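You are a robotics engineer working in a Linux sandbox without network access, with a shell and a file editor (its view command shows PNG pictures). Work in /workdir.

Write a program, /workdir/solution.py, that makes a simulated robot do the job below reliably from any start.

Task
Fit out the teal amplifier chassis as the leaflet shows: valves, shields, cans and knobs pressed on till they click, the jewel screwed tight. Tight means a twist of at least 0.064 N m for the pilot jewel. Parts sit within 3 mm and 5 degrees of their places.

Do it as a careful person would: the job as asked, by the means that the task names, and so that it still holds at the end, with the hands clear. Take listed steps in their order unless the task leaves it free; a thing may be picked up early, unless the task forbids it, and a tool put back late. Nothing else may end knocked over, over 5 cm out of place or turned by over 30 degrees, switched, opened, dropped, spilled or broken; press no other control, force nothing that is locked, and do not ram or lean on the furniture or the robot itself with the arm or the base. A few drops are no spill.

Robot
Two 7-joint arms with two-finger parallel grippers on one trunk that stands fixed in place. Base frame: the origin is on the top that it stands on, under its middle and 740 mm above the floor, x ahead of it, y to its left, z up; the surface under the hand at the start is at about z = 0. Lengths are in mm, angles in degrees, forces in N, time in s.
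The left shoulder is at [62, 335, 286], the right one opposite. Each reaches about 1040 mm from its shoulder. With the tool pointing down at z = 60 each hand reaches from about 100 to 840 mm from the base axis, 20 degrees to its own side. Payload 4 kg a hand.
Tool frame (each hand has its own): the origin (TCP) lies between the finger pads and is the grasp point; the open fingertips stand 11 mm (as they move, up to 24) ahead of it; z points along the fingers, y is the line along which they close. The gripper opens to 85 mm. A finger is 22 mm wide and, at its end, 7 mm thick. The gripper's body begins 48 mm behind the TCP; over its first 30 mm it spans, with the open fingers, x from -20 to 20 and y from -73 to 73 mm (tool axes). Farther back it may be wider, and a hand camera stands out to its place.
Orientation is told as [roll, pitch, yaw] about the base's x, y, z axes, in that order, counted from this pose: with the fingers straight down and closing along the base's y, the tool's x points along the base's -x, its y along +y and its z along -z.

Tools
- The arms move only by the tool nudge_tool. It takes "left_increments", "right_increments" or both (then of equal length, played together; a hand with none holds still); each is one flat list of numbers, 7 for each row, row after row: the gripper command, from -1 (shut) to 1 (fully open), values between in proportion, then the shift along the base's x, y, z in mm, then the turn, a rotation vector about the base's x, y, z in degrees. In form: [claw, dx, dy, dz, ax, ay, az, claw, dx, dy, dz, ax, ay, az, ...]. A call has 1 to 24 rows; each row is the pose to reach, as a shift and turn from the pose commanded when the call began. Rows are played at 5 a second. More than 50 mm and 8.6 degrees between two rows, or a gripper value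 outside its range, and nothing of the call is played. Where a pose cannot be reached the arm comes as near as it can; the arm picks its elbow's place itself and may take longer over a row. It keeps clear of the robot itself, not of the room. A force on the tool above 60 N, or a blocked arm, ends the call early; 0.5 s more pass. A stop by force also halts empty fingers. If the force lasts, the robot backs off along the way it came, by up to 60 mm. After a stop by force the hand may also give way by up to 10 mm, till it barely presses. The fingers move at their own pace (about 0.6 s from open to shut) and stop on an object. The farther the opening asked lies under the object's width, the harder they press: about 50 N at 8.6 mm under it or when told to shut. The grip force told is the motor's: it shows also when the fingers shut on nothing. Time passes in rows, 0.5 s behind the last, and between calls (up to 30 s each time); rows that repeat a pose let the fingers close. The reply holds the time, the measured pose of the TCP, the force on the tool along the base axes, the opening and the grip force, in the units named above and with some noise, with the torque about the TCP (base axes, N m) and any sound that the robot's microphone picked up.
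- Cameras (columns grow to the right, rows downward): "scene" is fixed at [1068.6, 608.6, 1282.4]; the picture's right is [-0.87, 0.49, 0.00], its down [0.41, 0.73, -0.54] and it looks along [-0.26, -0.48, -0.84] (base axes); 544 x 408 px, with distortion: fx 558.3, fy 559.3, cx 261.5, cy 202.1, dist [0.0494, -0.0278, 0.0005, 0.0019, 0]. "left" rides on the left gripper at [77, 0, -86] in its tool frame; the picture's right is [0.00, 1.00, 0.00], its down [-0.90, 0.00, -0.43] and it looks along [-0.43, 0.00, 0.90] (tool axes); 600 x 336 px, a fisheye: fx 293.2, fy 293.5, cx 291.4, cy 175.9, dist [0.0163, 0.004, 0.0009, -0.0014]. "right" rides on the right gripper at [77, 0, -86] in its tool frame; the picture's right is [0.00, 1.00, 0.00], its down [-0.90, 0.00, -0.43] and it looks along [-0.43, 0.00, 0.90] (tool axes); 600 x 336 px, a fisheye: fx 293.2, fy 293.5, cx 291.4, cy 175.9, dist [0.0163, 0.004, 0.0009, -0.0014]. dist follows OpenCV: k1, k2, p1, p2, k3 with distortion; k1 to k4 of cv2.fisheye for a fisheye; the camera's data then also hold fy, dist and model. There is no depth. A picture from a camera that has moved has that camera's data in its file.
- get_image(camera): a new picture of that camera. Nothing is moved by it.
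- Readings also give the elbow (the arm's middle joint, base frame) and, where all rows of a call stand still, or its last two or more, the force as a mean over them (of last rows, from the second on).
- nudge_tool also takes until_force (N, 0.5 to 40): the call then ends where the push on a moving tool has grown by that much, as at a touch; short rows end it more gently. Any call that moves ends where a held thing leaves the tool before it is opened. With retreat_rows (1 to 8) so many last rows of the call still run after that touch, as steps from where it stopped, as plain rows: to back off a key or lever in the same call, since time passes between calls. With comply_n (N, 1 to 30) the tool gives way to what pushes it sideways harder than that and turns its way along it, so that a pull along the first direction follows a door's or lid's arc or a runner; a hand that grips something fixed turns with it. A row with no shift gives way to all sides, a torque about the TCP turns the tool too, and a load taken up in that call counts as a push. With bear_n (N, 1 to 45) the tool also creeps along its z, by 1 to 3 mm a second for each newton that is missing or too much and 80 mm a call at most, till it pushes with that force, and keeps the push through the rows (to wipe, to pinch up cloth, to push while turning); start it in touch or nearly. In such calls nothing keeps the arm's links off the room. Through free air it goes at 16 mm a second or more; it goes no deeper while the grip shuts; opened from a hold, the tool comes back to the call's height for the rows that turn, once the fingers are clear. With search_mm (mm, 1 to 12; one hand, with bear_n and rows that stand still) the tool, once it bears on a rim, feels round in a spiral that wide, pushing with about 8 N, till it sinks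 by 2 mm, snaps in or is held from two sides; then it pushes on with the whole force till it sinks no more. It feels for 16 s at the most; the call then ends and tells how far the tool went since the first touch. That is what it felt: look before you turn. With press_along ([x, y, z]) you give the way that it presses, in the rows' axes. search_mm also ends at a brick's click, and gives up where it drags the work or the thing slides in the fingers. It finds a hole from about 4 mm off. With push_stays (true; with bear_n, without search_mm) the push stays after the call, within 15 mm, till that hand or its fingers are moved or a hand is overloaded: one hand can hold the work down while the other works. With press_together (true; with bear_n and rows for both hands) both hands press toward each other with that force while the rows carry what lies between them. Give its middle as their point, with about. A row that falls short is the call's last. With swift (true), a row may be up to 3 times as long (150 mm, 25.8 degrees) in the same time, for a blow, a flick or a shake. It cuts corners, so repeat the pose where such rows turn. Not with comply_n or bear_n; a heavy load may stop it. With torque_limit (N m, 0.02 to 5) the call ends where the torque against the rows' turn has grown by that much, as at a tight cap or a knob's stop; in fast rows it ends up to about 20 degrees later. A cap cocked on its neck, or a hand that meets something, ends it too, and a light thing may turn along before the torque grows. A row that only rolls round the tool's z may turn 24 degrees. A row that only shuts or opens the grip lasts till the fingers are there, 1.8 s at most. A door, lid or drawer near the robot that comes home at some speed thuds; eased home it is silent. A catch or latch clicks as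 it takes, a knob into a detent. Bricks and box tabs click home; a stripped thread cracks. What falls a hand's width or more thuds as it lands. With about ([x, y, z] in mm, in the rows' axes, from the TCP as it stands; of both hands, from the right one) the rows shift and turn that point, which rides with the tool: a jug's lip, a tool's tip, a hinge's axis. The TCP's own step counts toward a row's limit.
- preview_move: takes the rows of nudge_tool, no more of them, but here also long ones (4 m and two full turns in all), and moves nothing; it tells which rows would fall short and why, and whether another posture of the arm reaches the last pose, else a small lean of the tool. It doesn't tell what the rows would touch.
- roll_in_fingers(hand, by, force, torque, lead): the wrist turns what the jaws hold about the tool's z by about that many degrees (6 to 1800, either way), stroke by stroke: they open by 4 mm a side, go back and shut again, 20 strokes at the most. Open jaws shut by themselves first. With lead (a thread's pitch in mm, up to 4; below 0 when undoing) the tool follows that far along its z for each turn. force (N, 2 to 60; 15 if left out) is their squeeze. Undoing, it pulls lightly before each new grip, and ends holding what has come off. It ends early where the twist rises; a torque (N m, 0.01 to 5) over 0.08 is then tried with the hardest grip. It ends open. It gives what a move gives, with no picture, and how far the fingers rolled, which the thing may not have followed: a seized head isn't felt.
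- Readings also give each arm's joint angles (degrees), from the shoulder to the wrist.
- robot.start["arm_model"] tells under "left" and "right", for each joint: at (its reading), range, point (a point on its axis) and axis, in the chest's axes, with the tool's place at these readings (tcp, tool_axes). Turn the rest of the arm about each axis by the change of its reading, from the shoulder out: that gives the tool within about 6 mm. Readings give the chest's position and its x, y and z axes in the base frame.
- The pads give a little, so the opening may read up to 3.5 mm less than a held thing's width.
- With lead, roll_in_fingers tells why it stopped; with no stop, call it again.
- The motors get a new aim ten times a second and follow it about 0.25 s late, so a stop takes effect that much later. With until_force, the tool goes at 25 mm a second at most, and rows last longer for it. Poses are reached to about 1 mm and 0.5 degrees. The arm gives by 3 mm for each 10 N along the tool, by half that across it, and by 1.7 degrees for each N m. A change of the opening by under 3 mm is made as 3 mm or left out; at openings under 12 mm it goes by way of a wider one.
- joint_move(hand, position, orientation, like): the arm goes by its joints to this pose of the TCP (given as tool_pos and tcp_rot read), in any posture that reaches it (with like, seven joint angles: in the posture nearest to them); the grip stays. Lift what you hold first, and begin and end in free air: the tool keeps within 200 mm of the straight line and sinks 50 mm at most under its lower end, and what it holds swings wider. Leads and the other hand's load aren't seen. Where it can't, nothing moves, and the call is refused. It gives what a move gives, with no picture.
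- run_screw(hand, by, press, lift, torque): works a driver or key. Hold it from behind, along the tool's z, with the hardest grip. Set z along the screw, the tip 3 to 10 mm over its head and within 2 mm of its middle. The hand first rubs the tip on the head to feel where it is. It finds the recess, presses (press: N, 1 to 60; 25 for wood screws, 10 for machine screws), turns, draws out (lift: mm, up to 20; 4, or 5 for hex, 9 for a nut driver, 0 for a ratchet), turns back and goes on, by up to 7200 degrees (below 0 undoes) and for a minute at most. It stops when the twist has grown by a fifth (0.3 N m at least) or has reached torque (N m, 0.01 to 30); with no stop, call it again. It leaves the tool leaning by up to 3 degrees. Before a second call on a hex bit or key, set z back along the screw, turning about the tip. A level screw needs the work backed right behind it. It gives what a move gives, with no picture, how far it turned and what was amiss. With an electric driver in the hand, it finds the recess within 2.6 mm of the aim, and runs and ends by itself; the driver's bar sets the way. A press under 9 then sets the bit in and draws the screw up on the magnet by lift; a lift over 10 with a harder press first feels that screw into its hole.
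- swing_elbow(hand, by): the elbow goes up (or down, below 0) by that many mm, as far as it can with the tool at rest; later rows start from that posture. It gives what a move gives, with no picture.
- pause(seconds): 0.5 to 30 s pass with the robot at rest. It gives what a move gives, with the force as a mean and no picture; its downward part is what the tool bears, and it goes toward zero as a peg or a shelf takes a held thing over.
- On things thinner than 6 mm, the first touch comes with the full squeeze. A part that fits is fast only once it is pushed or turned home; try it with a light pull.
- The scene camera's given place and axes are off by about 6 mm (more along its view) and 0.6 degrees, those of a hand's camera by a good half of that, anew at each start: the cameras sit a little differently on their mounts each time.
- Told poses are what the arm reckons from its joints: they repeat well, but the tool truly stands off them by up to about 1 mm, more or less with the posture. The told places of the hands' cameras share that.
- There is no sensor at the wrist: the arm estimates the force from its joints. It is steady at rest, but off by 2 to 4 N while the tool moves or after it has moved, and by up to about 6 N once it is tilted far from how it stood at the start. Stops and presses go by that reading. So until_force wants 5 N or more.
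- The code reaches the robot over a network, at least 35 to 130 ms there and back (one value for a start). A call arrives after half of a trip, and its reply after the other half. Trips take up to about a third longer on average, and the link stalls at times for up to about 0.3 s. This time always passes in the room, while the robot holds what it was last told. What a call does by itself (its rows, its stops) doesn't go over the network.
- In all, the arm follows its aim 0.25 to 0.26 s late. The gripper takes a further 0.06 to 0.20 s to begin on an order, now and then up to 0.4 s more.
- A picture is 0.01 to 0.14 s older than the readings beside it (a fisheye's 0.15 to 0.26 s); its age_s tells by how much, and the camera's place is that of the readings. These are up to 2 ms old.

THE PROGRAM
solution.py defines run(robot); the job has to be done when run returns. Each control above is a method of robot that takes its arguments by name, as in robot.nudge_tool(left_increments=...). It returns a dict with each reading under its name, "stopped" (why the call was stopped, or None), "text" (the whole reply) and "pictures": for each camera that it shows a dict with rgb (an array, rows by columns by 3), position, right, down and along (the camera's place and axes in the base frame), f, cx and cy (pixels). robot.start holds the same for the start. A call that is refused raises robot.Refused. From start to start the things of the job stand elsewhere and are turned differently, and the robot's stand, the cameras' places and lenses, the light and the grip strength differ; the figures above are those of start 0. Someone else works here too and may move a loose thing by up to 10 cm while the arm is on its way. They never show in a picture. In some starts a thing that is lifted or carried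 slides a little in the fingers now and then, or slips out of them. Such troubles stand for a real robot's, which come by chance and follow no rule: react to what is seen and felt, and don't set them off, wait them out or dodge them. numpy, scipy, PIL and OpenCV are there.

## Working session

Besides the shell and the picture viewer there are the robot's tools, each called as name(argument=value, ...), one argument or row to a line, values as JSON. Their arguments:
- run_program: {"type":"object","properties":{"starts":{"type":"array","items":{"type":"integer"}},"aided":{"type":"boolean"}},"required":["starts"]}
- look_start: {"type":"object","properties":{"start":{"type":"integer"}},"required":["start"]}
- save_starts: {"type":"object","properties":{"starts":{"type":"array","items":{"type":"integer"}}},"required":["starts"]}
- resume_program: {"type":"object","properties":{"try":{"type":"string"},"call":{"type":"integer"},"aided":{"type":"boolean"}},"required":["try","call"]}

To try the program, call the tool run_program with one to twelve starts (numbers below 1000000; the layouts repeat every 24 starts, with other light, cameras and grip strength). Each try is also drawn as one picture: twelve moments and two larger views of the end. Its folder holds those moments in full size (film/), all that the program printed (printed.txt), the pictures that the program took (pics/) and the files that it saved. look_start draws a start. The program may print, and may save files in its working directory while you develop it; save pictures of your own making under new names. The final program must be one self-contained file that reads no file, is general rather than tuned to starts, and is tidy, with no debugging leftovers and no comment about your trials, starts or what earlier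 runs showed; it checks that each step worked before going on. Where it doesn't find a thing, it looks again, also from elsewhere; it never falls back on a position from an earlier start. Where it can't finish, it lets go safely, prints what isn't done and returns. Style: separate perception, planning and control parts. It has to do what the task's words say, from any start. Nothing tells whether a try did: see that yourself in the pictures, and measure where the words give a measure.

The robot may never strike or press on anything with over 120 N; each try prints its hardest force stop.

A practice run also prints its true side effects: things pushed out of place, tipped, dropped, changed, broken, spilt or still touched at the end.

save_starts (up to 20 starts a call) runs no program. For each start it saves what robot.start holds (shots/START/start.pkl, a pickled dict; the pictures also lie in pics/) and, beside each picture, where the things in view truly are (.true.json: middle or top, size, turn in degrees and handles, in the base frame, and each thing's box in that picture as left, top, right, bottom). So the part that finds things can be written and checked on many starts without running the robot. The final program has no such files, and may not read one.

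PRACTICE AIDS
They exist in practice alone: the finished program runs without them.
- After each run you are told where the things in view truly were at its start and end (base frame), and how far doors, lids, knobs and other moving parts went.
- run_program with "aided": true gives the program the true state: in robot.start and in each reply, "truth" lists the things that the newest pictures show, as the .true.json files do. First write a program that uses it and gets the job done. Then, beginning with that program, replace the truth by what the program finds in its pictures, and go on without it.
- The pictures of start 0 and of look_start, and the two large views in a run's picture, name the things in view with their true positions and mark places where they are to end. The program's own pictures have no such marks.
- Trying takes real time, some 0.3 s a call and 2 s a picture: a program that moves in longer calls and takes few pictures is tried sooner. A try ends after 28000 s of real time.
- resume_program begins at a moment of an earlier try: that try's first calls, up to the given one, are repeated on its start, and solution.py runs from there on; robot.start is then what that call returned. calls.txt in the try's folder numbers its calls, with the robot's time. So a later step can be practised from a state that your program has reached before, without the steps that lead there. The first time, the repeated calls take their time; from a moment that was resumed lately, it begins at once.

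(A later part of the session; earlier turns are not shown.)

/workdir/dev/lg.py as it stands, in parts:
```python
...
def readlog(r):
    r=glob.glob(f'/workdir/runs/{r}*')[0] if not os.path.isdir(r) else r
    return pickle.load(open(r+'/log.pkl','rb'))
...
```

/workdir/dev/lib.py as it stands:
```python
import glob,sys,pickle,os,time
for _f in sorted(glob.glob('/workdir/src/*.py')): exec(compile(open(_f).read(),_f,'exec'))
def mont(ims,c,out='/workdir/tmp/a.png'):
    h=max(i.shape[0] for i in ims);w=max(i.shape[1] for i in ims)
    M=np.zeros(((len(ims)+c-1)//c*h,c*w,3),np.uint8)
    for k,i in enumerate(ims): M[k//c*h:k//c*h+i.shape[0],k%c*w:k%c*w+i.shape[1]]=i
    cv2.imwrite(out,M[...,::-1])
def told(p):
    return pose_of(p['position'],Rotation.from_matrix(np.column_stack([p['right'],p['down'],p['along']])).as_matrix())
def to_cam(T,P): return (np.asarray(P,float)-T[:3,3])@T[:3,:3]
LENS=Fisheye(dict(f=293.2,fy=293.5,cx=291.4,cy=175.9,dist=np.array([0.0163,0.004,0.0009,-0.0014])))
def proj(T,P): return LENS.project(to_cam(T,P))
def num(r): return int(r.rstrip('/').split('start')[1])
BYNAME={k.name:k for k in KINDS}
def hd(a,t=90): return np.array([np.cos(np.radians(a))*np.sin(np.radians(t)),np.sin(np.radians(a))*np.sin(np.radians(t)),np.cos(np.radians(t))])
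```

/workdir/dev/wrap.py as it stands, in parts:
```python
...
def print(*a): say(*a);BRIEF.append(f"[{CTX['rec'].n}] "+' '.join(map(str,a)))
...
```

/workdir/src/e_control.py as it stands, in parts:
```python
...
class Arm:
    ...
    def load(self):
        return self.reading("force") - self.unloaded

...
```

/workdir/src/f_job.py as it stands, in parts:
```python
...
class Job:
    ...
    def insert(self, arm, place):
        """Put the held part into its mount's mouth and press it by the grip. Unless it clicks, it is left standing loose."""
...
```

```bash
cd /workdir/tmp; cat tt.py; python3 - <<'E'
import sys;sys.path.insert(0,'/workdir/dev')
from lg import *
D=readlog('043_start91');last=None
for e in D['log']:
    for t in e['r'].get('truth',[]):
        if t['name']=='small valve' and np.linalg.norm(np.array(t['centre'][:2])-[583,28])<15:
            k=(tuple(t['centre']),t.get('tilt'))
            if k!=last: print(e['n'],e['stack'].split('>')[-1],k);last=k
    h=[l for l in e['r']['text'].splitlines() if l.startswith('heard')]
    if h and 230<e['n']<660: print('   ',e['n'],h)
E
grep -n "small valve\|pushes" ../runs/043_start91/trace.txt | sed -n 1,14p | cut -c1-200; cd ../dev; python3 lg.py 043_start91 437 440 | cut -c1-330;python3 lg.py 043_start91 503 506 | cut -c1-330; python3 lg.py 043_start91 535 538 | cut -c1-330;  python3 lg.py 043_start91 624 635 | cut -c1-330
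```

```text
"""tt.py run name a b: truth of things with that name over calls a..b (changes only)"""
import sys;sys.path.insert(0,'/workdir/dev')
from lg import *
D=readlog(sys.argv[1]);last=None
for e in D['log']:
    if int(sys.argv[3])<=e['n']<=int(sys.argv[4]) and 'truth' in e['r']:
        T=sorted((np.round(t['centre']).astype(int).tolist(),t['tilt']) for t in e['r']['truth'] if sys.argv[2] in t['name'])
        if T!=last: s=e['side'];print(e['n'],s[0],e['stack'][-25:],np.round(e['r'].get(s+'_tool_pos',[0])).astype(int).tolist(),e['r'].get(s+'_width'),T)
        last=T
    257 ['heard: snap']
277 travel ((583.0, 28.0, 185.0), 1)
278 travel ((583.0, 29.0, 187.0), 0)
280 travel ((583.0, 28.0, 108.0), 1)
282 dab ((582.0, 28.0, 97.0), 1)
283 dab ((583.0, 28.0, 93.0), 1)
284 dab ((583.0, 28.0, 92.0), 1)
285 dab ((583.0, 28.0, 91.0), 1)
286 dab ((583.0, 28.0, 90.0), 1)
287 dab ((583.0, 28.0, 89.0), 1)
289 dab ((582.0, 28.0, 86.0), 0)
    289 ['heard: snap']
    320 ['heard: snap']
    351 ['heard: snap']
352 insert ((583.0, 28.0, 86.0), 0)
353 let_go ((582.0, 28.0, 86.0), 0)
403 dab ((583.0, 28.0, 86.0), 0)
405 dab ((581.0, 30.0, 86.0), 4)
406 lift ((581.0, 30.0, 86.0), 5)
409 lift ((580.0, 32.0, 87.0), 11)
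410 travel ((582.0, 34.0, 87.0), 13)
416 let_go ((582.0, 34.0, 87.0), 12)
438 dab ((583.0, 33.0, 87.0), 11)
474 dab ((583.0, 33.0, 87.0), 10)
    477 ['heard: snap']
505 lift ((582.0, 32.0, 87.0), 8)
536 dab ((583.0, 31.0, 86.0), 7)
566 dab ((584.0, 30.0, 86.0), 6)
595 dab ((585.0, 29.0, 86.0), 5)
596 lift ((584.0, 29.0, 86.0), 5)
625 dab ((584.0, 29.0, 86.0), 3)
629 dab ((582.0, 28.0, 87.0), 1)
    632 ['heard: snap']
820 press_top ((583.0, 28.0, 87.0), 1)
975 screw_on ((583.0, 28.0, 87.0), 0)
7:[122 t269]   pushes 3 [-56.7,65.2,62.9]@14/4 [-56.7,65.0,57.8]@17/5S [-56.7,65.0,57.8]@1/0S
14:[174 t368]   pushes 3 [11.5,66.5,62.4]@16/4 [11.6,66.5,57.9]@17/5S [11.6,66.5,58.0]@1/0S
21:[231 t476]   pushes 3 [80.4,67.0,62.3]@15/4 [80.2,67.4,57.3]@19/4S [80.3,67.4,57.3]@2/1S
22:[238 t492] PICK left small valve [754.0, 180.0, 22.0] err [1.0, 0.2, -0.0] tilt 90/90 sure 3.6 lean 30 grip 60 merit 8.1 -> SEAT
26:[259 t528]   pushes 3 [0.1,2.3,60.7]@15/5 [0.2,2.2,57.8]@15/3S [0.2,2.1,57.9]@2/3S
27:[269 t552] PICK left small valve [552.0, 261.0, 22.0] err [1.7, 0.3, -0.0] tilt 90/90 sure 3.5 lean 45 grip 45 merit 9.0 -> SEAT
31:[291 t589]   pushes 3 [62.3,2.6,60.4]@16/5 [62.2,2.6,57.1]@18/4S [62.3,2.6,57.1]@1/1S
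32:[300 t605] PICK left small valve [725.0, 221.0, 22.0] err [1.0, 0.4, 0.0] tilt 90/90 sure 3.5 lean 30 grip 60 merit 7.2 -> SEAT
36:[322 t645]   pushes 3 [124.6,2.3,61.6]@15/4 [124.6,2.7,57.9]@17/3S [124.6,2.7,57.9]@2/1S
41:[353 t712]   pushes 3 [0.4,2.6,65.8]@10/4 spiral[0.0,0.5,59.3] [0.1,2.4,57.2]@24/6S
50:[409 t846]   pushes 2 [61.9,2.4,64.8]@10/2 spiral[64.4,1.0,64.6]
63:[479 t982]   pushes 3 [123.2,2.4,64.7]@12/2 spiral[124.3,1.5,57.9] [124.7,1.9,56.4]@20/5S
96:[634 t1276]   pushes 3 [62.1,2.1,65.1]@10/5 spiral[62.5,2.7,59.0] [61.9,3.0,56.2]@15/5S
101:[667 t1331]   pushes 3 [-140.2,-3.0,58.2]@15/5 [-140.1,-3.0,56.8]@24/6S [-140.0,-3.0,56.8]@2/1S
437 l PIC insert>find_mouth>line_up>bring_over>check_held
438 l dab t903 [584.2, 29.9, 152.0] [0, 0, 120] rows 14 miss [1.0, 0.8, 43.1] 0.1 model [620, 0, 64, 30] J [27, 48, -7, 62, 6, 70, 27] F [1, -1, 1] w 25.5 {'until_force': 14.0} stopped in row 7 (left hand): the force on the tool changed by as much as was asked; the commanded pose now lies on the row's line, as far along as th
439 l lift t906 [583.1, 28.7, 163.0] [0, 0, 120] rows 8 miss [-1.1, -1.2, 0.1] 0.0 model [634, 0, 72, 30] J [27, 47, -7, 62, 6, 72, 27] F [0, 0, 0] w 25.5 {'until_force': np.float64(12.6)} 
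440 l travel t910 [668.9, 185.0, 76.6] [0, 0, 180] rows 20 miss [0.1, 0.9, -0.4] 0.3 model [635, 0, 64, -14] J [16, 55, 6, 61, -6, 64, -10] F [0, -1, 1] w 25.5  
503 r PIC insert>find_mouth>line_up>bring_over>check_held
504 r dab t1037 [566.3, 34.4, 167.6] [1, -46, -15] rows 14 miss [0.4, 1.2, 40.0] 0.6 model [518, -66, 47, -60] J [54, 42, -2, 91, 64, 50, 65] F [1, 2, 0] w 26.9 {'until_force': 14.0} stopped in row 8 (right hand): the force on the tool changed by as much as was asked; the commanded pose now lies on the row's line, as far along a
505 r lift t1039 [566.1, 33.2, 181.8] [0, -45, -15] rows 9 miss [-0.2, -1.2, 0.3] 0.6 model [526, -61, 50, -68] J [53, 41, -3, 90, 63, 51, 68] F [2, 2, -4] w 26.9 {'until_force': np.float64(13.7)} 
506 r travel t1043 [651.8, 183.8, 95.3] [0, -45, 0] rows 16 miss [-0.5, -0.3, -0.6] 0.3 model [639, -57, 44, -88] J [51, 62, -6, 60, 63, 46, 86] F [1, 2, -2] w 26.9  
535 l PIC insert>find_mouth>line_up>bring_over>check_held
536 l dab t1099 [582.2, 32.5, 148.4] [0, 15, 135] rows 14 miss [2.4, 0.5, 40.7] 0.1 model [537, -7, 37, 23] J [17, 40, -18, 84, 11, 44, 9] F [-1, -1, 0] w 26.9 {'until_force': 14.0} stopped in row 8 (left hand): the force on the tool changed by as much as was asked; the commanded pose now lies on the row's line, as far along as 
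537 l lift t1101 [580.5, 32.2, 162.6] [0, 15, 135] rows 9 miss [-1.7, -0.3, 0.9] 0.0 model [553, -6, 45, 21] J [16, 38, -18, 83, 10, 45, 9] F [0, 0, -1] w 26.9 {'until_force': 12.0} 
538 l travel t1106 [664.5, 183.0, 75.8] [0, 15, -150] rows 22 miss [-0.0, 0.4, -0.8] 0.2 model [574, 16, 45, -60] J [25, 49, 11, 78, 4, 44, -52] F [1, -2, 0] w 26.9  
624 l PIC insert>find_mouth>line_up>bring_over>check_held
625 l dab t1262 [583.0, 29.4, 101.0] [0, 0, 120] rows 14 miss [-0.1, 0.2, -0.0] 0.3 model [616, 0, 63, 30] J [25, 51, -11, 67, 9, 62, 24] F [2, 1, 1] w 26.5 {'until_force': 14.0} 
626 l dab t1263 [582.9, 29.3, 97.2] [0, 0, 120] rows 3 miss [-0.1, -0.1, 0.2] 0.0 model [614, 0, 62, 30] J [25, 51, -11, 67, 9, 62, 24] F [1, 0, 2] w 26.5  
627 l dab t1264 [583.0, 29.3, 97.2] [0, 0, 120] rows 3 miss [0.1, 0.0, 3.8] 0.1 model [613, 0, 61, 30] J [24, 51, -11, 67, 9, 62, 24] F [-1, 1, 8] w 26.5  
628 l dab t1265 [583.0, 29.3, 97.1] [0, 0, 120] rows 3 miss [0.1, -0.2, 2.0] 0.0 model [614, 0, 61, 30] J [24, 51, -11, 67, 9, 62, 24] F [-2, 2, 11] w 26.5  
629 l dab t1270 [581.0, 28.6, 90.9] [-2, 2, 120] rows 5 miss [-2.0, -0.7, -6.2] 2.7 model [614, 0, 62, 30] J [26, 50, -10, 71, 10, 57, 22] F [1, -1, 2] w 26.5 {'bear_n': 10.0, 'search_mm': 2.5, 'press_along': [0, 0, -1]} stopped in row 5 (left hand): it sank and bears again, or is held from two sides; the commanded pose is now t
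630 l insert t1272 [581.4, 28.5, 90.4] [-2, 2, 121] rows 3 miss [0.4, -0.1, 3.7] 0.1 model [599, 2, 56, 28] J [26, 50, -10, 71, 10, 57, 22] F [0, 0, 8] w 26.5  
631 l insert t1273 [581.6, 28.4, 90.1] [-2, 2, 121] rows 3 miss [0.2, -0.1, 3.9] 0.1 model [599, 2, 56, 27] J [26, 50, -10, 71, 10, 57, 22] F [-2, 1, 13] w 26.5  
632 l insert t1274 [581.9, 29.0, 88.1] [-1, 2, 121] rows 3 miss [0.7, 0.3, 2.2] 1.5 model [598, 2, 56, 28] J [24, 50, -10, 72, 9, 57, 23] F [-2, 2, 16] w 26.0  
633 l insert t1275 [582.0, 29.1, 88.2] [-1, 2, 121] rows 2 miss [-1.2, 0.1, -9.7] 1.1 model [602, -2, 57, 31] J [24, 50, -11, 71, 9, 57, 23] F [1, -1, 3] w 25.5  
634 l let_go t1276 [582.0, 29.0, 87.2] [-1, 2, 121] rows 2 miss [0.0, -0.1, -1.0] 0.5 model [600, -1, 57, 30] J [24, 50, -10, 72, 9, 56, 23] F [0, -1, 0] w 38.4  
635 l let_go t1278 [581.4, 29.1, 132.9] [-1, 2, 121] rows 4 miss [-0.6, 0.1, 0.7] 0.1 model [608, 0, 62, 29] J [24, 47, -11, 69, 9, 62, 24] F [0, 0, -2] w 38.4  
```

```bash
cd /workdir && awk -F'[][ ]' '$2>=700 && $2<=1130' runs/043_start100/trace.txt | cut -c1-220; cd tmp; python3 tt.py 043_start100 knob 780 1000 | cut -c1-250 | tail -40
```

```text
[703 t1402]   refit True [-0.1, 0.1] -65.0
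[710 t1412]   pushes 1 141.1@27/7S
[721 t1436] PICK right control knob [766.0, -257.0, 22.0] err [0.3, -0.7, -0.0] tilt 0/0 sure 3.5 lean 15 grip 15 merit 12.7 -> SEAT
[729 t1452]   held err [0.1, 0.5, 0.2] tilt 0/0 
[729 t1452]   refit True [0.1, 0.1] -65.0
[732 t1457]   held err [0.6, 1.0, 0.3] tilt 0/0 
[745 t1475]   pushes 3 [136.0,-62.6,71.8]@11/3 spiral[134.3,-60.1,61.5] [135.0,-60.0,59.5]@36/6S
[756 t1500] PICK left control knob [649.0, 406.0, 10.0] err [-1.5, 0.6, -0.0] tilt 0/0 sure 3.3 lean 0 grip 0 merit 12.5 -> SEAT
[765 t1517]   held err [0.8, 0.4, -0.4] tilt 0/0 
[765 t1517]   refit True [-0.2, 0.2] -65.0
[767 t1520]   held err [0.7, 0.4, -0.4] tilt 0/1 
[779 t1538]   pushes 3 [75.1,-61.3,71.7]@10/4 spiral[74.1,-59.8,61.5] [74.0,-60.0,60.2]@21/7S
[787 t1554] PICK left control knob [580.0, 438.0, 18.0] err [-1.4, -1.6, 5.7] tilt 19/169 sure 2.6 lean 19 grip 0 merit 9.8 -> ('UP', [669.0, 235.0, 22.0])
[797 t1576]   held err [-0.9, -3.8, 4.6] tilt 0/149 
[807 t1591] PICK left control knob [672.0, 247.0, 28.0] err [-0.2, 1.8, 6.2] tilt 20/180 sure 3.5 lean 5 grip 15 merit 9.8 -> ('UP', [699.0, 160.0, 22.0])
[816 t1609]   held err [1.1, 2.6, 5.5] tilt 0/160 
[826 t1626] PICK left control knob [697.0, 154.0, 27.0] err [-0.9, 0.2, 5.0] tilt 10/180 sure 3.6 lean 5 grip 15 merit 9.5 -> ('UP', [730.0, 101.0, 22.0])
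[835 t1644]   held err [-0.6, 0.8, 5.4] tilt 0/170 
[847 t1670] PICK left control knob [729.0, 98.0, 26.0] err [-1.2, 0.1, 3.6] tilt 17/180 sure 3.6 lean 5 grip 15 merit 9.0 -> ('UP', [745.0, 71.0, 22.0])
[857 t1692]   held err [-1.3, 0.8, 3.2] tilt 0/163 
[877 t1736] PICK right control knob [815.0, -309.0, 14.0] err [-1.1, -0.0, -1.2] tilt 26/33 sure 3.3 lean 19 grip 45 merit 8.7 -> ('UP', [715.0, -215.0, 22.0])
[888 t1757]   held err [0.2, -0.6, -1.6] tilt 0/7 
[900 t1779] PICK right control knob [714.0, -216.0, 22.0] err [-0.2, -0.1, -0.0] tilt 0/0 sure 3.5 lean 0 grip 0 merit 13.0 -> SEAT
[910 t1801]   held err [0.1, -0.2, -0.1] tilt 0/0 
[910 t1801]   refit True [0.0, -0.1] -65.0
[912 t1804]   held err [0.5, 0.2, 0.7] tilt 0/0 
[927 t1826]   pushes 3 [11.9,-61.9,71.8]@10/4 spiral[11.2,-60.5,61.7] [11.0,-61.2,58.3]@38/9S
[989 t1944]   survey 17 14
[996 t1962] control knob: no part is at hand
[996 t1962]   RECOVER [('right', None, 'heard: snap')]
[1052 t2075]   survey 17 14
[1060 t2096] control knob: no part is at hand
[1060 t2096]   RECOVER [('right', None, 'heard: snap')]
[1071 t2123] PICK right pilot jewel [513.0, -385.0, 11.0]  sure 3.3 lean 0 grip 0 merit 11.2 -> SEAT
[1079 t2140]   held  
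[1079 t2140]   refit True [0.0, 0.3] -65.0
[1081 t2144]   held  
[1091 t2155]   pushes 1 [-141.1,-65.6,59.8]@10/3
[1092 t2156]   FASTEN pilot jewel (-140, -66) top 81.5
[1095 t2167]   refit True [-0.2, 0.0] -65.0
[1124 t2319]   rolls 13 1054.0 [(63.0, 11), (1.0, 12)]
815 l et_down>bring_over>travel [701, 165, 67] 26.4 [([572, -92, 70], 0), ([598, -148, 70], 0), ([699, 158, 42], 160), ([815, -309, 15], 33)]
817 l set_down [701, 164, 52] 26.4 [([572, -92, 70], 0), ([598, -148, 70], 0), ([699, 158, 26], 161), ([815, -309, 15], 33)]
818 l set_down [701, 164, 51] 26.4 [([572, -92, 70], 0), ([598, -148, 70], 0), ([699, 158, 25], 161), ([816, -309, 15], 33)]
819 l set_down>let_go [701, 164, 51] 38.7 [([572, -92, 70], 0), ([598, -148, 70], 0), ([698, 154, 22], 180), ([816, -309, 15], 33)]
831 l pick [698, 153, 47] 26.4 [([572, -92, 70], 0), ([598, -148, 70], 0), ([697, 154, 22], 180), ([816, -309, 15], 33)]
832 l pick [697, 153, 92] 26.4 [([572, -92, 70], 0), ([598, -148, 70], 0), ([697, 154, 67], 180), ([816, -309, 15], 33)]
833 l et_down>bring_over>travel [726, 109, 69] 26.4 [([572, -92, 70], 0), ([598, -148, 70], 0), ([728, 104, 44], 171), ([816, -309, 15], 33)]
834 l et_down>bring_over>travel [728, 106, 66] 26.4 [([572, -92, 70], 0), ([598, -148, 70], 0), ([730, 100, 41], 170), ([816, -309, 15], 33)]
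836 l set_down [728, 106, 52] 26.4 [([572, -92, 70], 0), ([598, -148, 70], 0), ([729, 100, 27], 170), ([816, -309, 15], 33)]
837 l set_down [729, 105, 48] 26.4 [([572, -92, 70], 0), ([598, -148, 70], 0), ([730, 100, 24], 170), ([816, -309, 15], 33)]
838 l set_down>let_go [728, 105, 48] 39.2 [([572, -92, 70], 0), ([598, -148, 70], 0), ([730, 98, 22], 180), ([816, -309, 15], 33)]
852 l pick [728, 98, 46] 25.3 [([572, -92, 70], 0), ([598, -148, 70], 0), ([729, 98, 22], 180), ([816, -309, 15], 33)]
853 l pick [728, 98, 90] 25.3 [([572, -92, 70], 0), ([598, -148, 70], 0), ([729, 97, 67], 180), ([816, -309, 15], 33)]
854 l et_down>bring_over>travel [739, 80, 71] 25.3 [([572, -92, 70], 0), ([598, -148, 70], 0), ([743, 75, 48], 164), ([816, -309, 15], 33)]
855 l et_down>bring_over>travel [742, 75, 67] 25.3 [([572, -92, 70], 0), ([598, -148, 70], 0), ([746, 70, 44], 163), ([816, -309, 15], 33)]
858 l set_down [742, 75, 52] 25.3 [([572, -92, 70], 0), ([598, -148, 70], 0), ([745, 70, 29], 163), ([816, -309, 15], 33)]
859 l set_down [742, 76, 48] 25.3 [([572, -92, 70], 0), ([598, -148, 70], 0), ([745, 70, 25], 163), ([816, -309, 15], 33)]
860 l set_down>let_go [742, 74, 48] 38.5 [([572, -92, 70], 0), ([598, -148, 70], 0), ([748, 68, 22], 180), ([816, -309, 15], 33)]
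883 r pick [814, -309, 81] 22.9 [([572, -92, 70], 0), ([598, -148, 70], 0), ([748, 68, 22], 180), ([815, -309, 60], 33)]
884 r et_down>bring_over>travel [761, -264, 75] 22.9 [([572, -92, 70], 0), ([598, -148, 70], 0), ([748, 68, 22], 180), ([762, -259, 54], 24)]
885 r et_down>bring_over>travel [761, -264, 74] 22.9 [([572, -92, 70], 0), ([598, -148, 70], 0), ([748, 68, 22], 180), ([762, -259, 53], 24)]
886 r et_down>bring_over>travel [713, -224, 68] 22.9 [([572, -92, 70], 0), ([598, -148, 70], 0), ([715, -215, 50], 7), ([748, 68, 22], 180)]
887 r et_down>bring_over>travel [713, -224, 68] 22.9 [([572, -92, 70], 0), ([598, -148, 70], 0), ([715, -214, 49], 7), ([748, 68, 22], 180)]
889 r set_down [713, -224, 52] 22.9 [([572, -92, 70], 0), ([598, -148, 70], 0), ([715, -215, 34], 7), ([748, 68, 22], 180)]
890 r set_down [713, -224, 42] 22.9 [([572, -92, 70], 0), ([598, -148, 70], 0), ([715, -215, 23], 7), ([748, 68, 22], 180)]
891 r set_down>let_go [713, -224, 42] 39.2 [([572, -92, 70], 0), ([598, -148, 70], 0), ([714, -216, 22], 0), ([748, 68, 22], 180)]
907 r pick [714, -216, 84] 22.9 [([572, -92, 70], 0), ([598, -148, 70], 0), ([714, -217, 67], 0), ([748, 68, 22], 180)]
908 r find_mouth>line_up>travel [578, -73, 183] 22.9 [([572, -92, 70], 0), ([577, -73, 165], 0), ([598, -148, 70], 0), ([748, 68, 22], 180)]
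909 r find_mouth>line_up>travel [545, -36, 188] 22.9 [([545, -36, 170], 0), ([572, -92, 70], 0), ([598, -148, 70], 0), ([748, 68, 22], 180)]
911 r line_up>bring_over>travel [545, -37, 110] 22.9 [([544, -37, 92], 0), ([572, -92, 70], 0), ([598, -148, 70], 0), ([748, 68, 22], 180)]
913 r insert>find_mouth>dab [546, -36, 103] 22.9 [([545, -36, 85], 0), ([572, -92, 70], 0), ([598, -148, 70], 0), ([748, 68, 22], 180)]
914 r insert>find_mouth>dab [545, -37, 100] 22.9 [([544, -37, 82], 0), ([572, -92, 70], 0), ([598, -148, 70], 0), ([748, 68, 22], 180)]
917 r insert>find_mouth>dab [546, -35, 89] 22.9 [([545, -36, 72], 2), ([572, -92, 70], 0), ([598, -148, 70], 0), ([748, 68, 22], 180)]
918 r insert [546, -35, 89] 22.9 [([546, -36, 72], 2), ([572, -92, 70], 0), ([598, -148, 70], 0), ([748, 68, 22], 180)]
919 r insert [546, -35, 89] 22.9 [([546, -36, 71], 2), ([572, -92, 70], 0), ([598, -148, 70], 0), ([748, 68, 22], 180)]
920 r insert [546, -35, 89] 22.9 [([546, -36, 71], 1), ([572, -92, 70], 0), ([598, -148, 70], 0), ([748, 68, 22], 180)]
922 r insert [546, -35, 89] 22.9 [([546, -36, 71], 0), ([572, -92, 70], 0), ([598, -148, 70], 0), ([748, 68, 22], 180)]
923 r insert [546, -35, 88] 22.9 [([545, -36, 70], 1), ([571, -92, 70], 1), ([597, -148, 71], 1), ([748, 68, 22], 180)]
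924 r insert [544, -36, 86] 22.9 [([544, -36, 69], 1), ([570, -92, 70], 2), ([596, -148, 71], 2), ([748, 68, 22], 180)]
925 r insert [546, -36, 87] 22.9 [([546, -36, 70], 0), ([572, -92, 70], 0), ([598, -148, 70], 0), ([748, 68, 22], 180)]
```

View /workdir/runs/043_start100/film.png

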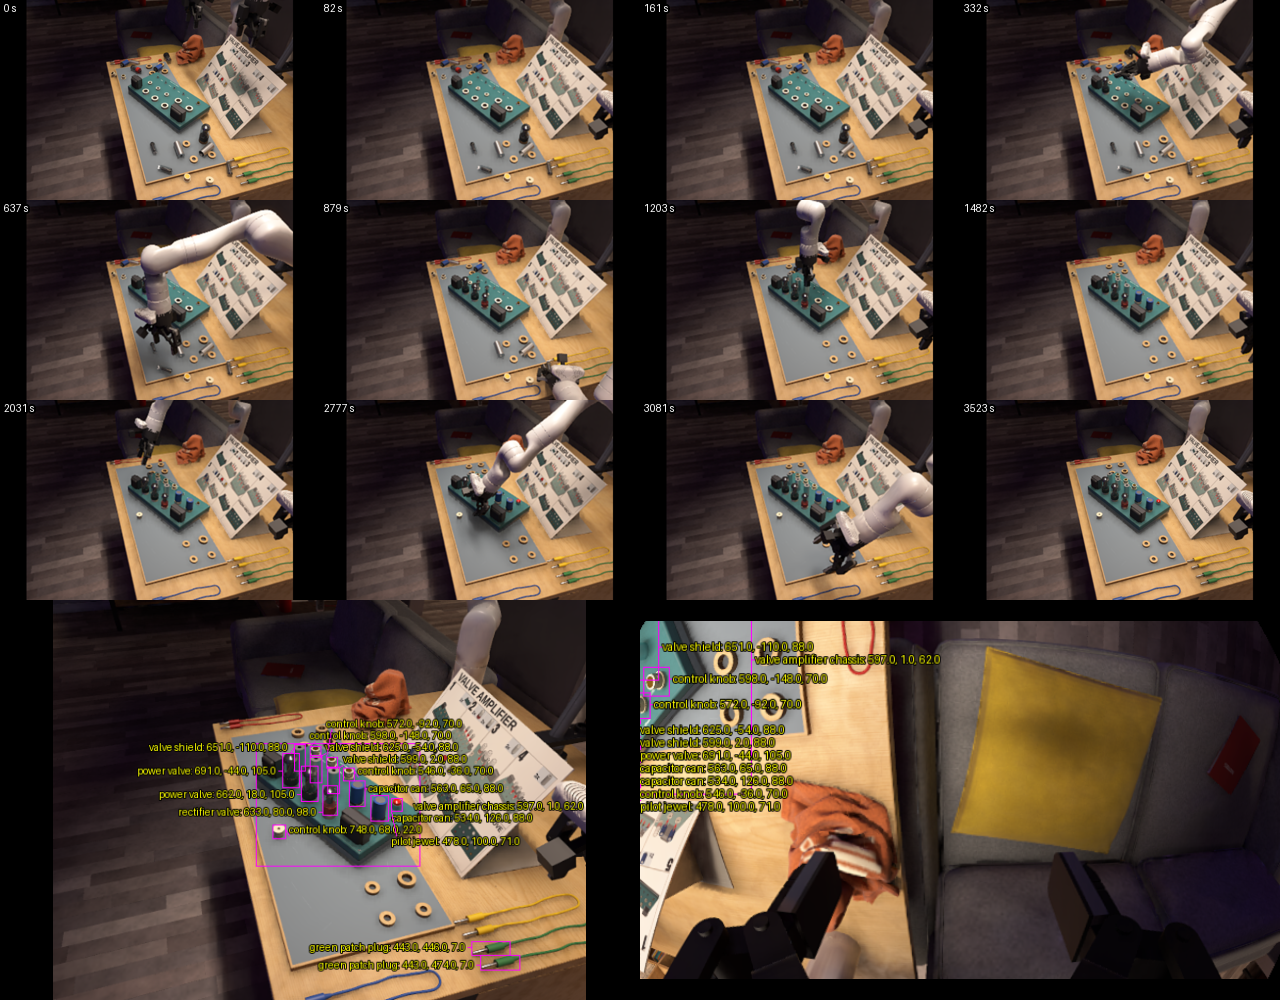

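```bash
cd /workdir/tmp; cat > flips.py <<'E'
import sys;sys.path.insert(0,'/workdir/dev')
from lg import *
for r in sorted(glob.glob('/workdir/runs/*')):
    if not os.path.exists(r+'/log.pkl'): continue
    try: D=readlog(r)
    except Exception as x: continue
    seen={}
    for n,T in [(0,D['start'].get('truth',[]))]+[(e['n'],e['r'].get('truth',[])) for e in D['log']]:
        for t in T:
            if t['name'] in BYNAME and t.get('tilt',0)>125 and t['centre'][2]<60:
                seen.setdefault(t['name'],[]).append((n,t['tilt'],np.round(t['centre']).astype(int).tolist()))
    for k,v in seen.items(): print(r[14:],int(r.split('start')[1])%24,k,len(v),v[0],v[-1])
E
python3 flips.py; ls ../shots | wc -l; python3 - <<'E'
import glob,json
for f in sorted(glob.glob('/workdir/shots/*/pics/*scene.true.json')):
    J=json.load(open(f));J=J if isinstance(J,list) else J.get('things',J)
    for t in J:
        if isinstance(t,dict) and t.get('tilt',0)>115: print(f[15:20],t['name'],t['tilt'],t.get('centre'))
E
```

```text
027_start52 4 control knob 1081 (0, 169, [581, 440, 12]) (1080, 169, [581, 442, 57])
032_start61 13 valve shield 4 (799, 130, [732, 302, 50]) (802, 140, [727, 304, 44])
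032_start69 21 valve shield 1 (542, 133, [1376, -45, -616]) (542, 133, [1376, -45, -616])
033_start76 4 control knob 1153 (0, 169, [581, 440, 12]) (1152, 168, [582, 439, 57])
043_start100 4 control knob 1686 (0, 169, [581, 440, 12]) (1688, 180, [748, 68, 22])
24
4/pic control knob 169 [581.0, 440.0, 12.0]
```

View /workdir/runs/043_start92/film.png

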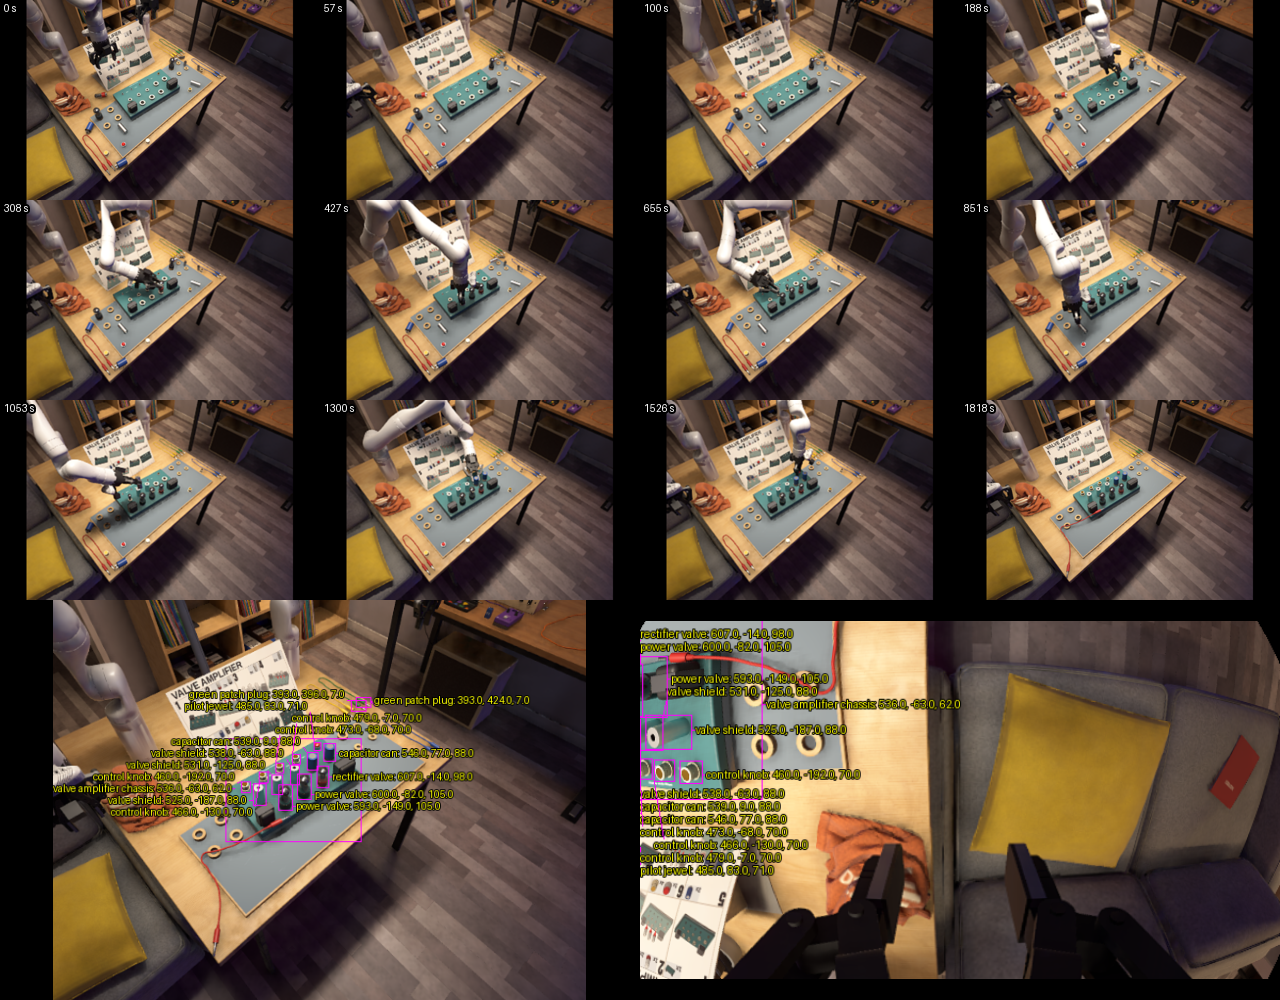

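```bash
cd /workdir && grep -v "held err\|refit\|pushes" runs/043_start92/trace.txt | cut -c1-200; cd tmp; python3 tt.py 043_start92 red 0 1000 | cut -c1-250 | head -30; ls ../runs/043_start92 ../runs/043_start92/film
```

```text
[58 t114]   survey 16 0
[93 t198] chassis [534.1, -63.5] -96.1 52 16
[105 t239] PICK right rectifier valve [342.0, -283.0, 16.0] err [-0.5, -1.2, 0.0] tilt 90/91 sure 3.8 lean 15 grip 90 merit 5.7 -> ('LIE', [710.0, -160.0, 28.0])
[127 t285] PICK left rectifier valve [712.0, -158.0, 28.0] err [0.6, -0.2, -0.0] tilt 90/91 sure 3.5 lean 30 grip 60 merit 9.7 -> SEAT
[157 t332] PICK left power valve [474.0, 220.0, 59.0] err [-0.5, 0.1, -1.5] tilt 0/0 sure 3.6 lean 0 grip 0 merit 12.4 -> SEAT
[191 t400] PICK right power valve [475.0, -376.0, 59.0] err [-0.2, -1.5, -1.5] tilt 0/0 sure 3.7 lean 0 grip 0 merit 13.1 -> SEAT
[298 t544] PICK left small valve [515.0, 320.0, 22.0] err [-0.4, -0.6, 0.0] tilt 90/90 sure 3.5 lean 30 grip 60 merit 8.0 -> SEAT
[330 t608] PICK left small valve [446.0, 365.0, 10.0] err [-1.5, 0.0, 0.0] tilt 90/90 sure 3.5 lean 30 grip 60 merit 6.1 -> SEAT
[377 t684] PICK left small valve [603.0, 368.0, 10.0] err [-0.5, 0.2, -0.0] tilt 90/90 sure 3.5 lean 30 grip 60 merit 3.1 -> ('UP', [620.0, 275.0, 40.0])
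[402 t732] PICK left small valve [618.0, 276.0, 40.0] err [-0.5, -0.1, -0.5] tilt 0/0 sure 3.7 lean 15 grip 15 merit 12.9 -> SEAT
[435 t797] PICK right valve shield [435.0, 281.0, 25.0] err [0.0, -0.8, 0.5] tilt 90/90 sure 2.6 lean 30 grip 60 merit 10.2 -> SEAT
[468 t854] PICK right valve shield [624.0, -324.0, 25.0] err [-0.1, -0.8, 0.5] tilt 90/90 sure 2.8 lean 30 grip 60 merit 5.4 -> SEAT
[477 t873]   UNTANGLE right [-0.0, 71.0, -0.0, 22.0, -0.0, 118.0, -2.0] 2
[500 t909]   FASTEN valve shield (0, 2) top 119
[516 t936]   FASTEN valve shield (62, 2) top 119
[544 t991] PICK left valve shield [688.0, 226.0, 25.0] err [-0.8, 0.1, 0.5] tilt 90/90 sure 2.0 lean 0 grip 90 merit 5.9 -> ('LIE', [725.0, 20.0, 26.0])
[564 t1037] PICK right valve shield [728.0, 17.0, 25.0] err [0.2, -1.1, 0.5] tilt 90/90 sure 2.2 lean 30 grip 60 merit 9.7 -> SEAT
[598 t1108] PICK right capacitor can [492.0, -453.0, 16.0] err [-0.5, -0.5, -0.2] tilt 90/91 sure 3.6 lean 33 grip 60 merit 4.6 -> SEAT
[633 t1170] PICK right capacitor can [765.0, -443.0, 16.0] err [0.0, -1.1, -0.2] tilt 90/91 sure 3.6 lean 33 grip 60 merit 4.0 -> SEAT
[741 t1322] PICK right pilot jewel [700.0, -376.0, 23.0]  sure 3.6 lean 0 grip 0 merit 12.8 -> SEAT
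[751 t1342]   held  
[753 t1346]   held  
[762 t1356]   FASTEN pilot jewel (-140, -66) top 81.5
[796 t1526]   rolls 14 1084.0 [(2.0, 12), (2.0, 13)]
[803 t1539] PICK left control knob [697.0, 159.0, 22.0] err [-1.1, 0.3, -0.0] tilt 0/0 sure 3.5 lean 0 grip 0 merit 13.0 -> SEAT
[835 t1592] PICK right control knob [672.0, -465.0, 10.0] err [-0.2, -1.1, -0.0] tilt 0/0 sure 2.7 lean 0 grip 0 merit 12.5 -> SEAT
[874 t1661] PICK left control knob [633.0, 364.0, 10.0] err [-0.5, 0.5, 0.0] tilt 0/0 sure 3.2 lean 0 grip 0 merit 12.5 -> SEAT
[915 t1733] PICK right control knob [766.0, -269.0, 10.0] err [-0.6, -1.1, 0.0] tilt 0/0 sure 3.4 lean 15 grip 15 merit 11.4 -> SEAT
[956 t1818] All parts are fitted.
[956 t1818] cpu 99 calls 956 pics 160 MB 258
1 r vey>take_turn>park>travel [407, -215, 287] 85.2 []
../runs/043_start92:
calls.txt
film
film.png
log.pkl
pics
printed.txt
solution.py
trace.txt

../runs/043_start92/film:
00_0s.png
01_57s.png
02_100s.png
03_188s.png
04_308s.png
05_427s.png
06_655s.png
07_851s.png
08_1053s.png
09_1300s.png
10_1526s.png
11_1818s.png
```

```bash
cd /workdir/dev; cat pv.py; python3 lg.py 043_start92 828 850 | cut -c1-200; awk -F'[][ ]' '$2>=1100' ../runs/033_start76/trace.txt | cut -c1-200 | head -20;  python3 pv.py 043_start92 831 833 835 839 848 850
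```

```text
"""pv.py run n n n ...: montage of recorded pictures with the net's outlines"""
from lg import *
from label import PAL
def view_of(e,dist):
    return View(dict(e['pic'],rgb=rgb_of(e)),Camera(e['mount']),e['width'],dist)
def dist_of(e):
    s=e['stack'];return 135 if 'check_held' in s else 180 if s.endswith('pick') else 385 if 'survey' in s else 195
if __name__=='__main__':
    D=readlog(sys.argv[1]);ims=[]
    for n in sys.argv[2:]:
        raw=n.endswith('r');e=[e for e in D['log'] if 'pic' in e and e['n']<=int(n.rstrip('r'))][-1];im=rgb_of(e).copy()
        if not raw:
            v=view_of(e,dist_of(e));c=cv2.resize(v.percent,(600,336)).argmax(-1).astype('u1');ed=(c!=cv2.erode(c,np.ones((3,3))))&(c>0);im[ed]=PAL[c[ed]]
        cv2.putText(im,f"{e['n']} {e['stack']}",(3,12),0,.45,(255,255,0),1);ims.append(im)
    mont(ims,2)
828 l let_go t1575 [478.5, -7.3, 133.7] [0, 0, -180] rows 4 miss [-0.1, -0.4, 0.6] 0.1 model [559, 0, 58, -39] J [40, 40, 3, 82, -2, 58, -37] F [1, -2, 0] w 38.8  
829 l travel t1581 [480.1, 559.8, 309.3] [0, 0, -180] rows 22 miss [0.1, -0.2, -0.7] 0.2 model [582, 0, 80, 28] J [-21, 24, 13, 76, -5, 80, 33] F [-1, -1, 0] w 38.8  
830 r travel t1586 [632.7, -496.6, 96.8] [-22, 12, 170] rows 21 miss [-0.3, -0.8, 0.3] 0.3 model [568, 32, 53, -41] J [-31, 48, -5, 79, -27, 52, 38] F [-2, 0, 3] w 34.4  
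831 r PIC inspect>look
832 r travel t1589 [661.2, -452.8, 108.0] [7, -2, -178] rows 11 miss [0.1, 0.9, -0.6] 0.3 model [630, -8, 67, -7] J [-2, 52, 13, 63, -4, 66, 14] F [-2, 1, 2] w 34.4  
833 r PIC inspect>look
834 r travel t1592 [625.7, -436.3, 94.4] [32, 1, -139] rows 13 miss [0.1, 0.3, 0.9] 0.1 model [459, -61, 27, 15] J [20, 42, 27, 105, 22, 16, 19] F [0, -2, 0] w 34.4  
835 r PIC inspect>look
836 r pick t1594 [625.6, -436.3, 94.3] [32, 1, -139] rows 2 miss [-0.1, 0.0, -0.1] 0.0 model [459, -61, 27, 15] J [20, 42, 27, 105, 22, 16, 19] F [0, -2, 0] w 48.4  
837 r travel t1598 [673.1, -466.4, 75.8] [0, 0, -180] rows 13 miss [1.3, -1.3, -0.3] 0.4 model [633, 0, 63, -12] J [-10, 55, 7, 61, -6, 64, 16] F [-2, 4, 0] w 48.4  
838 r PIC pick
839 r pick t1601 [671.0, -464.6, 31.2] [0, 0, 180] rows 12 miss [-0.8, 0.5, 0.1] 0.0 model [627, 0, 58, -12] J [-10, 58, 6, 64, -6, 58, 16] F [-2, 1, 1] w 48.4 {'until_force': 8.0} 
840 r pick t1603 [671.2, -464.8, 31.6] [0, 0, 180] rows 2 miss [0.2, -0.2, 0.4] 0.1 model [626, 0, 58, -12] J [-10, 58, 6, 64, -6, 58, 16] F [-2, 1, 1] w 22.8  
841 r pick t1604 [671.4, -464.7, 76.5] [0, 0, 180] rows 4 miss [0.2, 0.1, -0.1] 0.0 model [632, 0, 63, -12] J [-10, 55, 6, 62, -6, 64, 16] F [-1, 0, 1] w 22.8  
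842 r travel t1610 [511.2, -146.7, 178.4] [0, 0, -36] rows 24 miss [-0.6, 0.1, -0.4] 0.4 model [528, 0, 60, -122] J [3, 35, -31, 88, 19, 62, 106] F [2, 1, -1] w 22.8  
843 r travel t1612 [473.3, -69.1, 192.0] [0, 0, 0] rows 8 miss [0.8, -0.5, 0.4] 0.3 model [534, 0, 62, -147] J [8, 36, -40, 87, 25, 66, 127] F [0, -1, 0] w 22.8  
844 r travel t1613 [472.7, -68.6, 191.7] [0, 0, 0]  J [20, 32, -19, 88, 12, 62, 138] F [-1, 1, -1] w 22.8 {'hand': 'right', 'by': 21.60464334157291} 
845 r PIC insert>find_mouth>line_up>check_held
846 r travel t1617 [472.8, -69.1, 113.7] [0, 0, 0] rows 12 miss [0.2, -0.3, 0.1] 0.2 model [508, 0, 50, -147] J [21, 38, -17, 93, 13, 51, 137] F [1, 0, 3] w 22.8  
847 r PIC insert>find_mouth>line_up>bring_over>check_held
848 r dab t1618 [473.1, -68.9, 107.6] [0, 0, 0] rows 2 miss [0.5, -0.1, -0.0] 0.2 model [506, 0, 49, -147] J [21, 38, -17, 94, 13, 50, 137] F [0, 1, 0] w 22.8 {'until_force': 8.0} 
849 r dab t1619 [472.9, -69.3, 103.1] [0, 0, 0] rows 3 miss [-0.2, -0.4, -0.3] 0.0 model [506, 0, 49, -148] J [21, 39, -17, 94, 13, 50, 136] F [0, 2, 2] w 22.8  
850 r dab t1620 [473.6, -68.7, 99.0] [0, 0, 0] rows 3 miss [0.7, 0.6, 0.1] 0.5 model [505, 0, 48, -148] J [22, 39, -16, 95, 14, 48, 136] F [2, 1, 4] w 22.8  
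[1109 t2045] PICK right control knob [702.0, -234.0, 22.0] err [1.0, -0.1, -0.0] tilt 0/0 sure 3.8 lean 0 grip 0 merit 13.0 -> SEAT
[1121 t2073]   held err [-0.4, -0.6, -1.8] tilt 0/0 | seen foot moved [-0.7, -0.0, -2.1] 1 ev 34
[1121 t2073]   refit True [-0.7, 0.9] -59.5
[1123 t2076]   held err [-0.2, -0.9, -1.0] tilt 0/0 | seen foot moved [-0.2, -0.0, -1.1] 0 ev 34
[1123 t2076]   refit True [-0.3, 0.1] -59.6
[1134 t2095]   pushes 3 [11.7,-61.4,70.5]@9/4 spiral[11.6,-63.7,60.5] [11.8,-63.9,59.0]@27/8S
[1145 t2122] PICK left control knob [581.0, 436.0, 17.0] err [0.4, -3.8, 5.2] tilt 94/169 sure 0.2 lean 34 grip 60 merit 6.5 -> ('UP', [656.0, 204.0, 22.0])
[1157 t2148]   held err [-1.3, 3.9, -2.7] tilt 0/79 | seen
[1167 t2165] PICK left control knob [655.0, 195.0, 24.0] err [1.0, -1.4, -0.0] tilt 90/93 sure 0.2 lean 0 grip 90 merit 4.9 -> ('LIE', [671.0, 159.0, 24.0])
[1179 t2191]   held err [-0.2, 1.5, 0.3] tilt 90/93 | seen foot moved [2.7, -0.0, 0.3] 0 ev 36
[1191 t2212] PICK left control knob [672.0, 157.0, 24.0] err [0.1, -0.5, -0.0] tilt 90/93 sure 1.3 lean 30 grip 60 merit 5.4 -> ('UP', [686.0, 144.0, 22.0])
[1203 t2240]   held err [-0.3, -0.7, -0.5] tilt 0/4 | seen foot moved [1.0, -0.0, -0.3] 0 ev 42
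[1213 t2256] PICK left control knob [687.0, 144.0, 22.0] err [1.2, -1.1, 0.0] tilt 0/0 sure 3.7 lean 0 grip 0 merit 13.0 -> SEAT
[1223 t2278]   held err [-1.3, -0.6, -0.1] tilt 0/1 | seen foot moved [-0.4, 0.0, -1.0] 0 ev 37
[1223 t2278]   refit True [1.4, -0.7] -59.7
[1225 t2282]   held err [-0.9, 0.2, 0.2] tilt 0/0 | seen foot moved [-0.1, -0.0, -0.8] 0 ev 38
[1225 t2282]   refit True [-0.6, -0.3] -59.6
[1238 t2304]   pushes 3 [-49.0,-62.2,71.7]@12/4 spiral[-51.6,-62.6,61.4] [-52.9,-65.5,55.6]@27/11S
[1250 t2336] PICK right pilot jewel [513.0, -384.0, 11.0]  sure 3.4 lean 0 grip 0 merit 11.1 -> SEAT
[1262 t2364]   held  | seen foot moved [0.0, -0.0, 0.5] 0 ev 42
```

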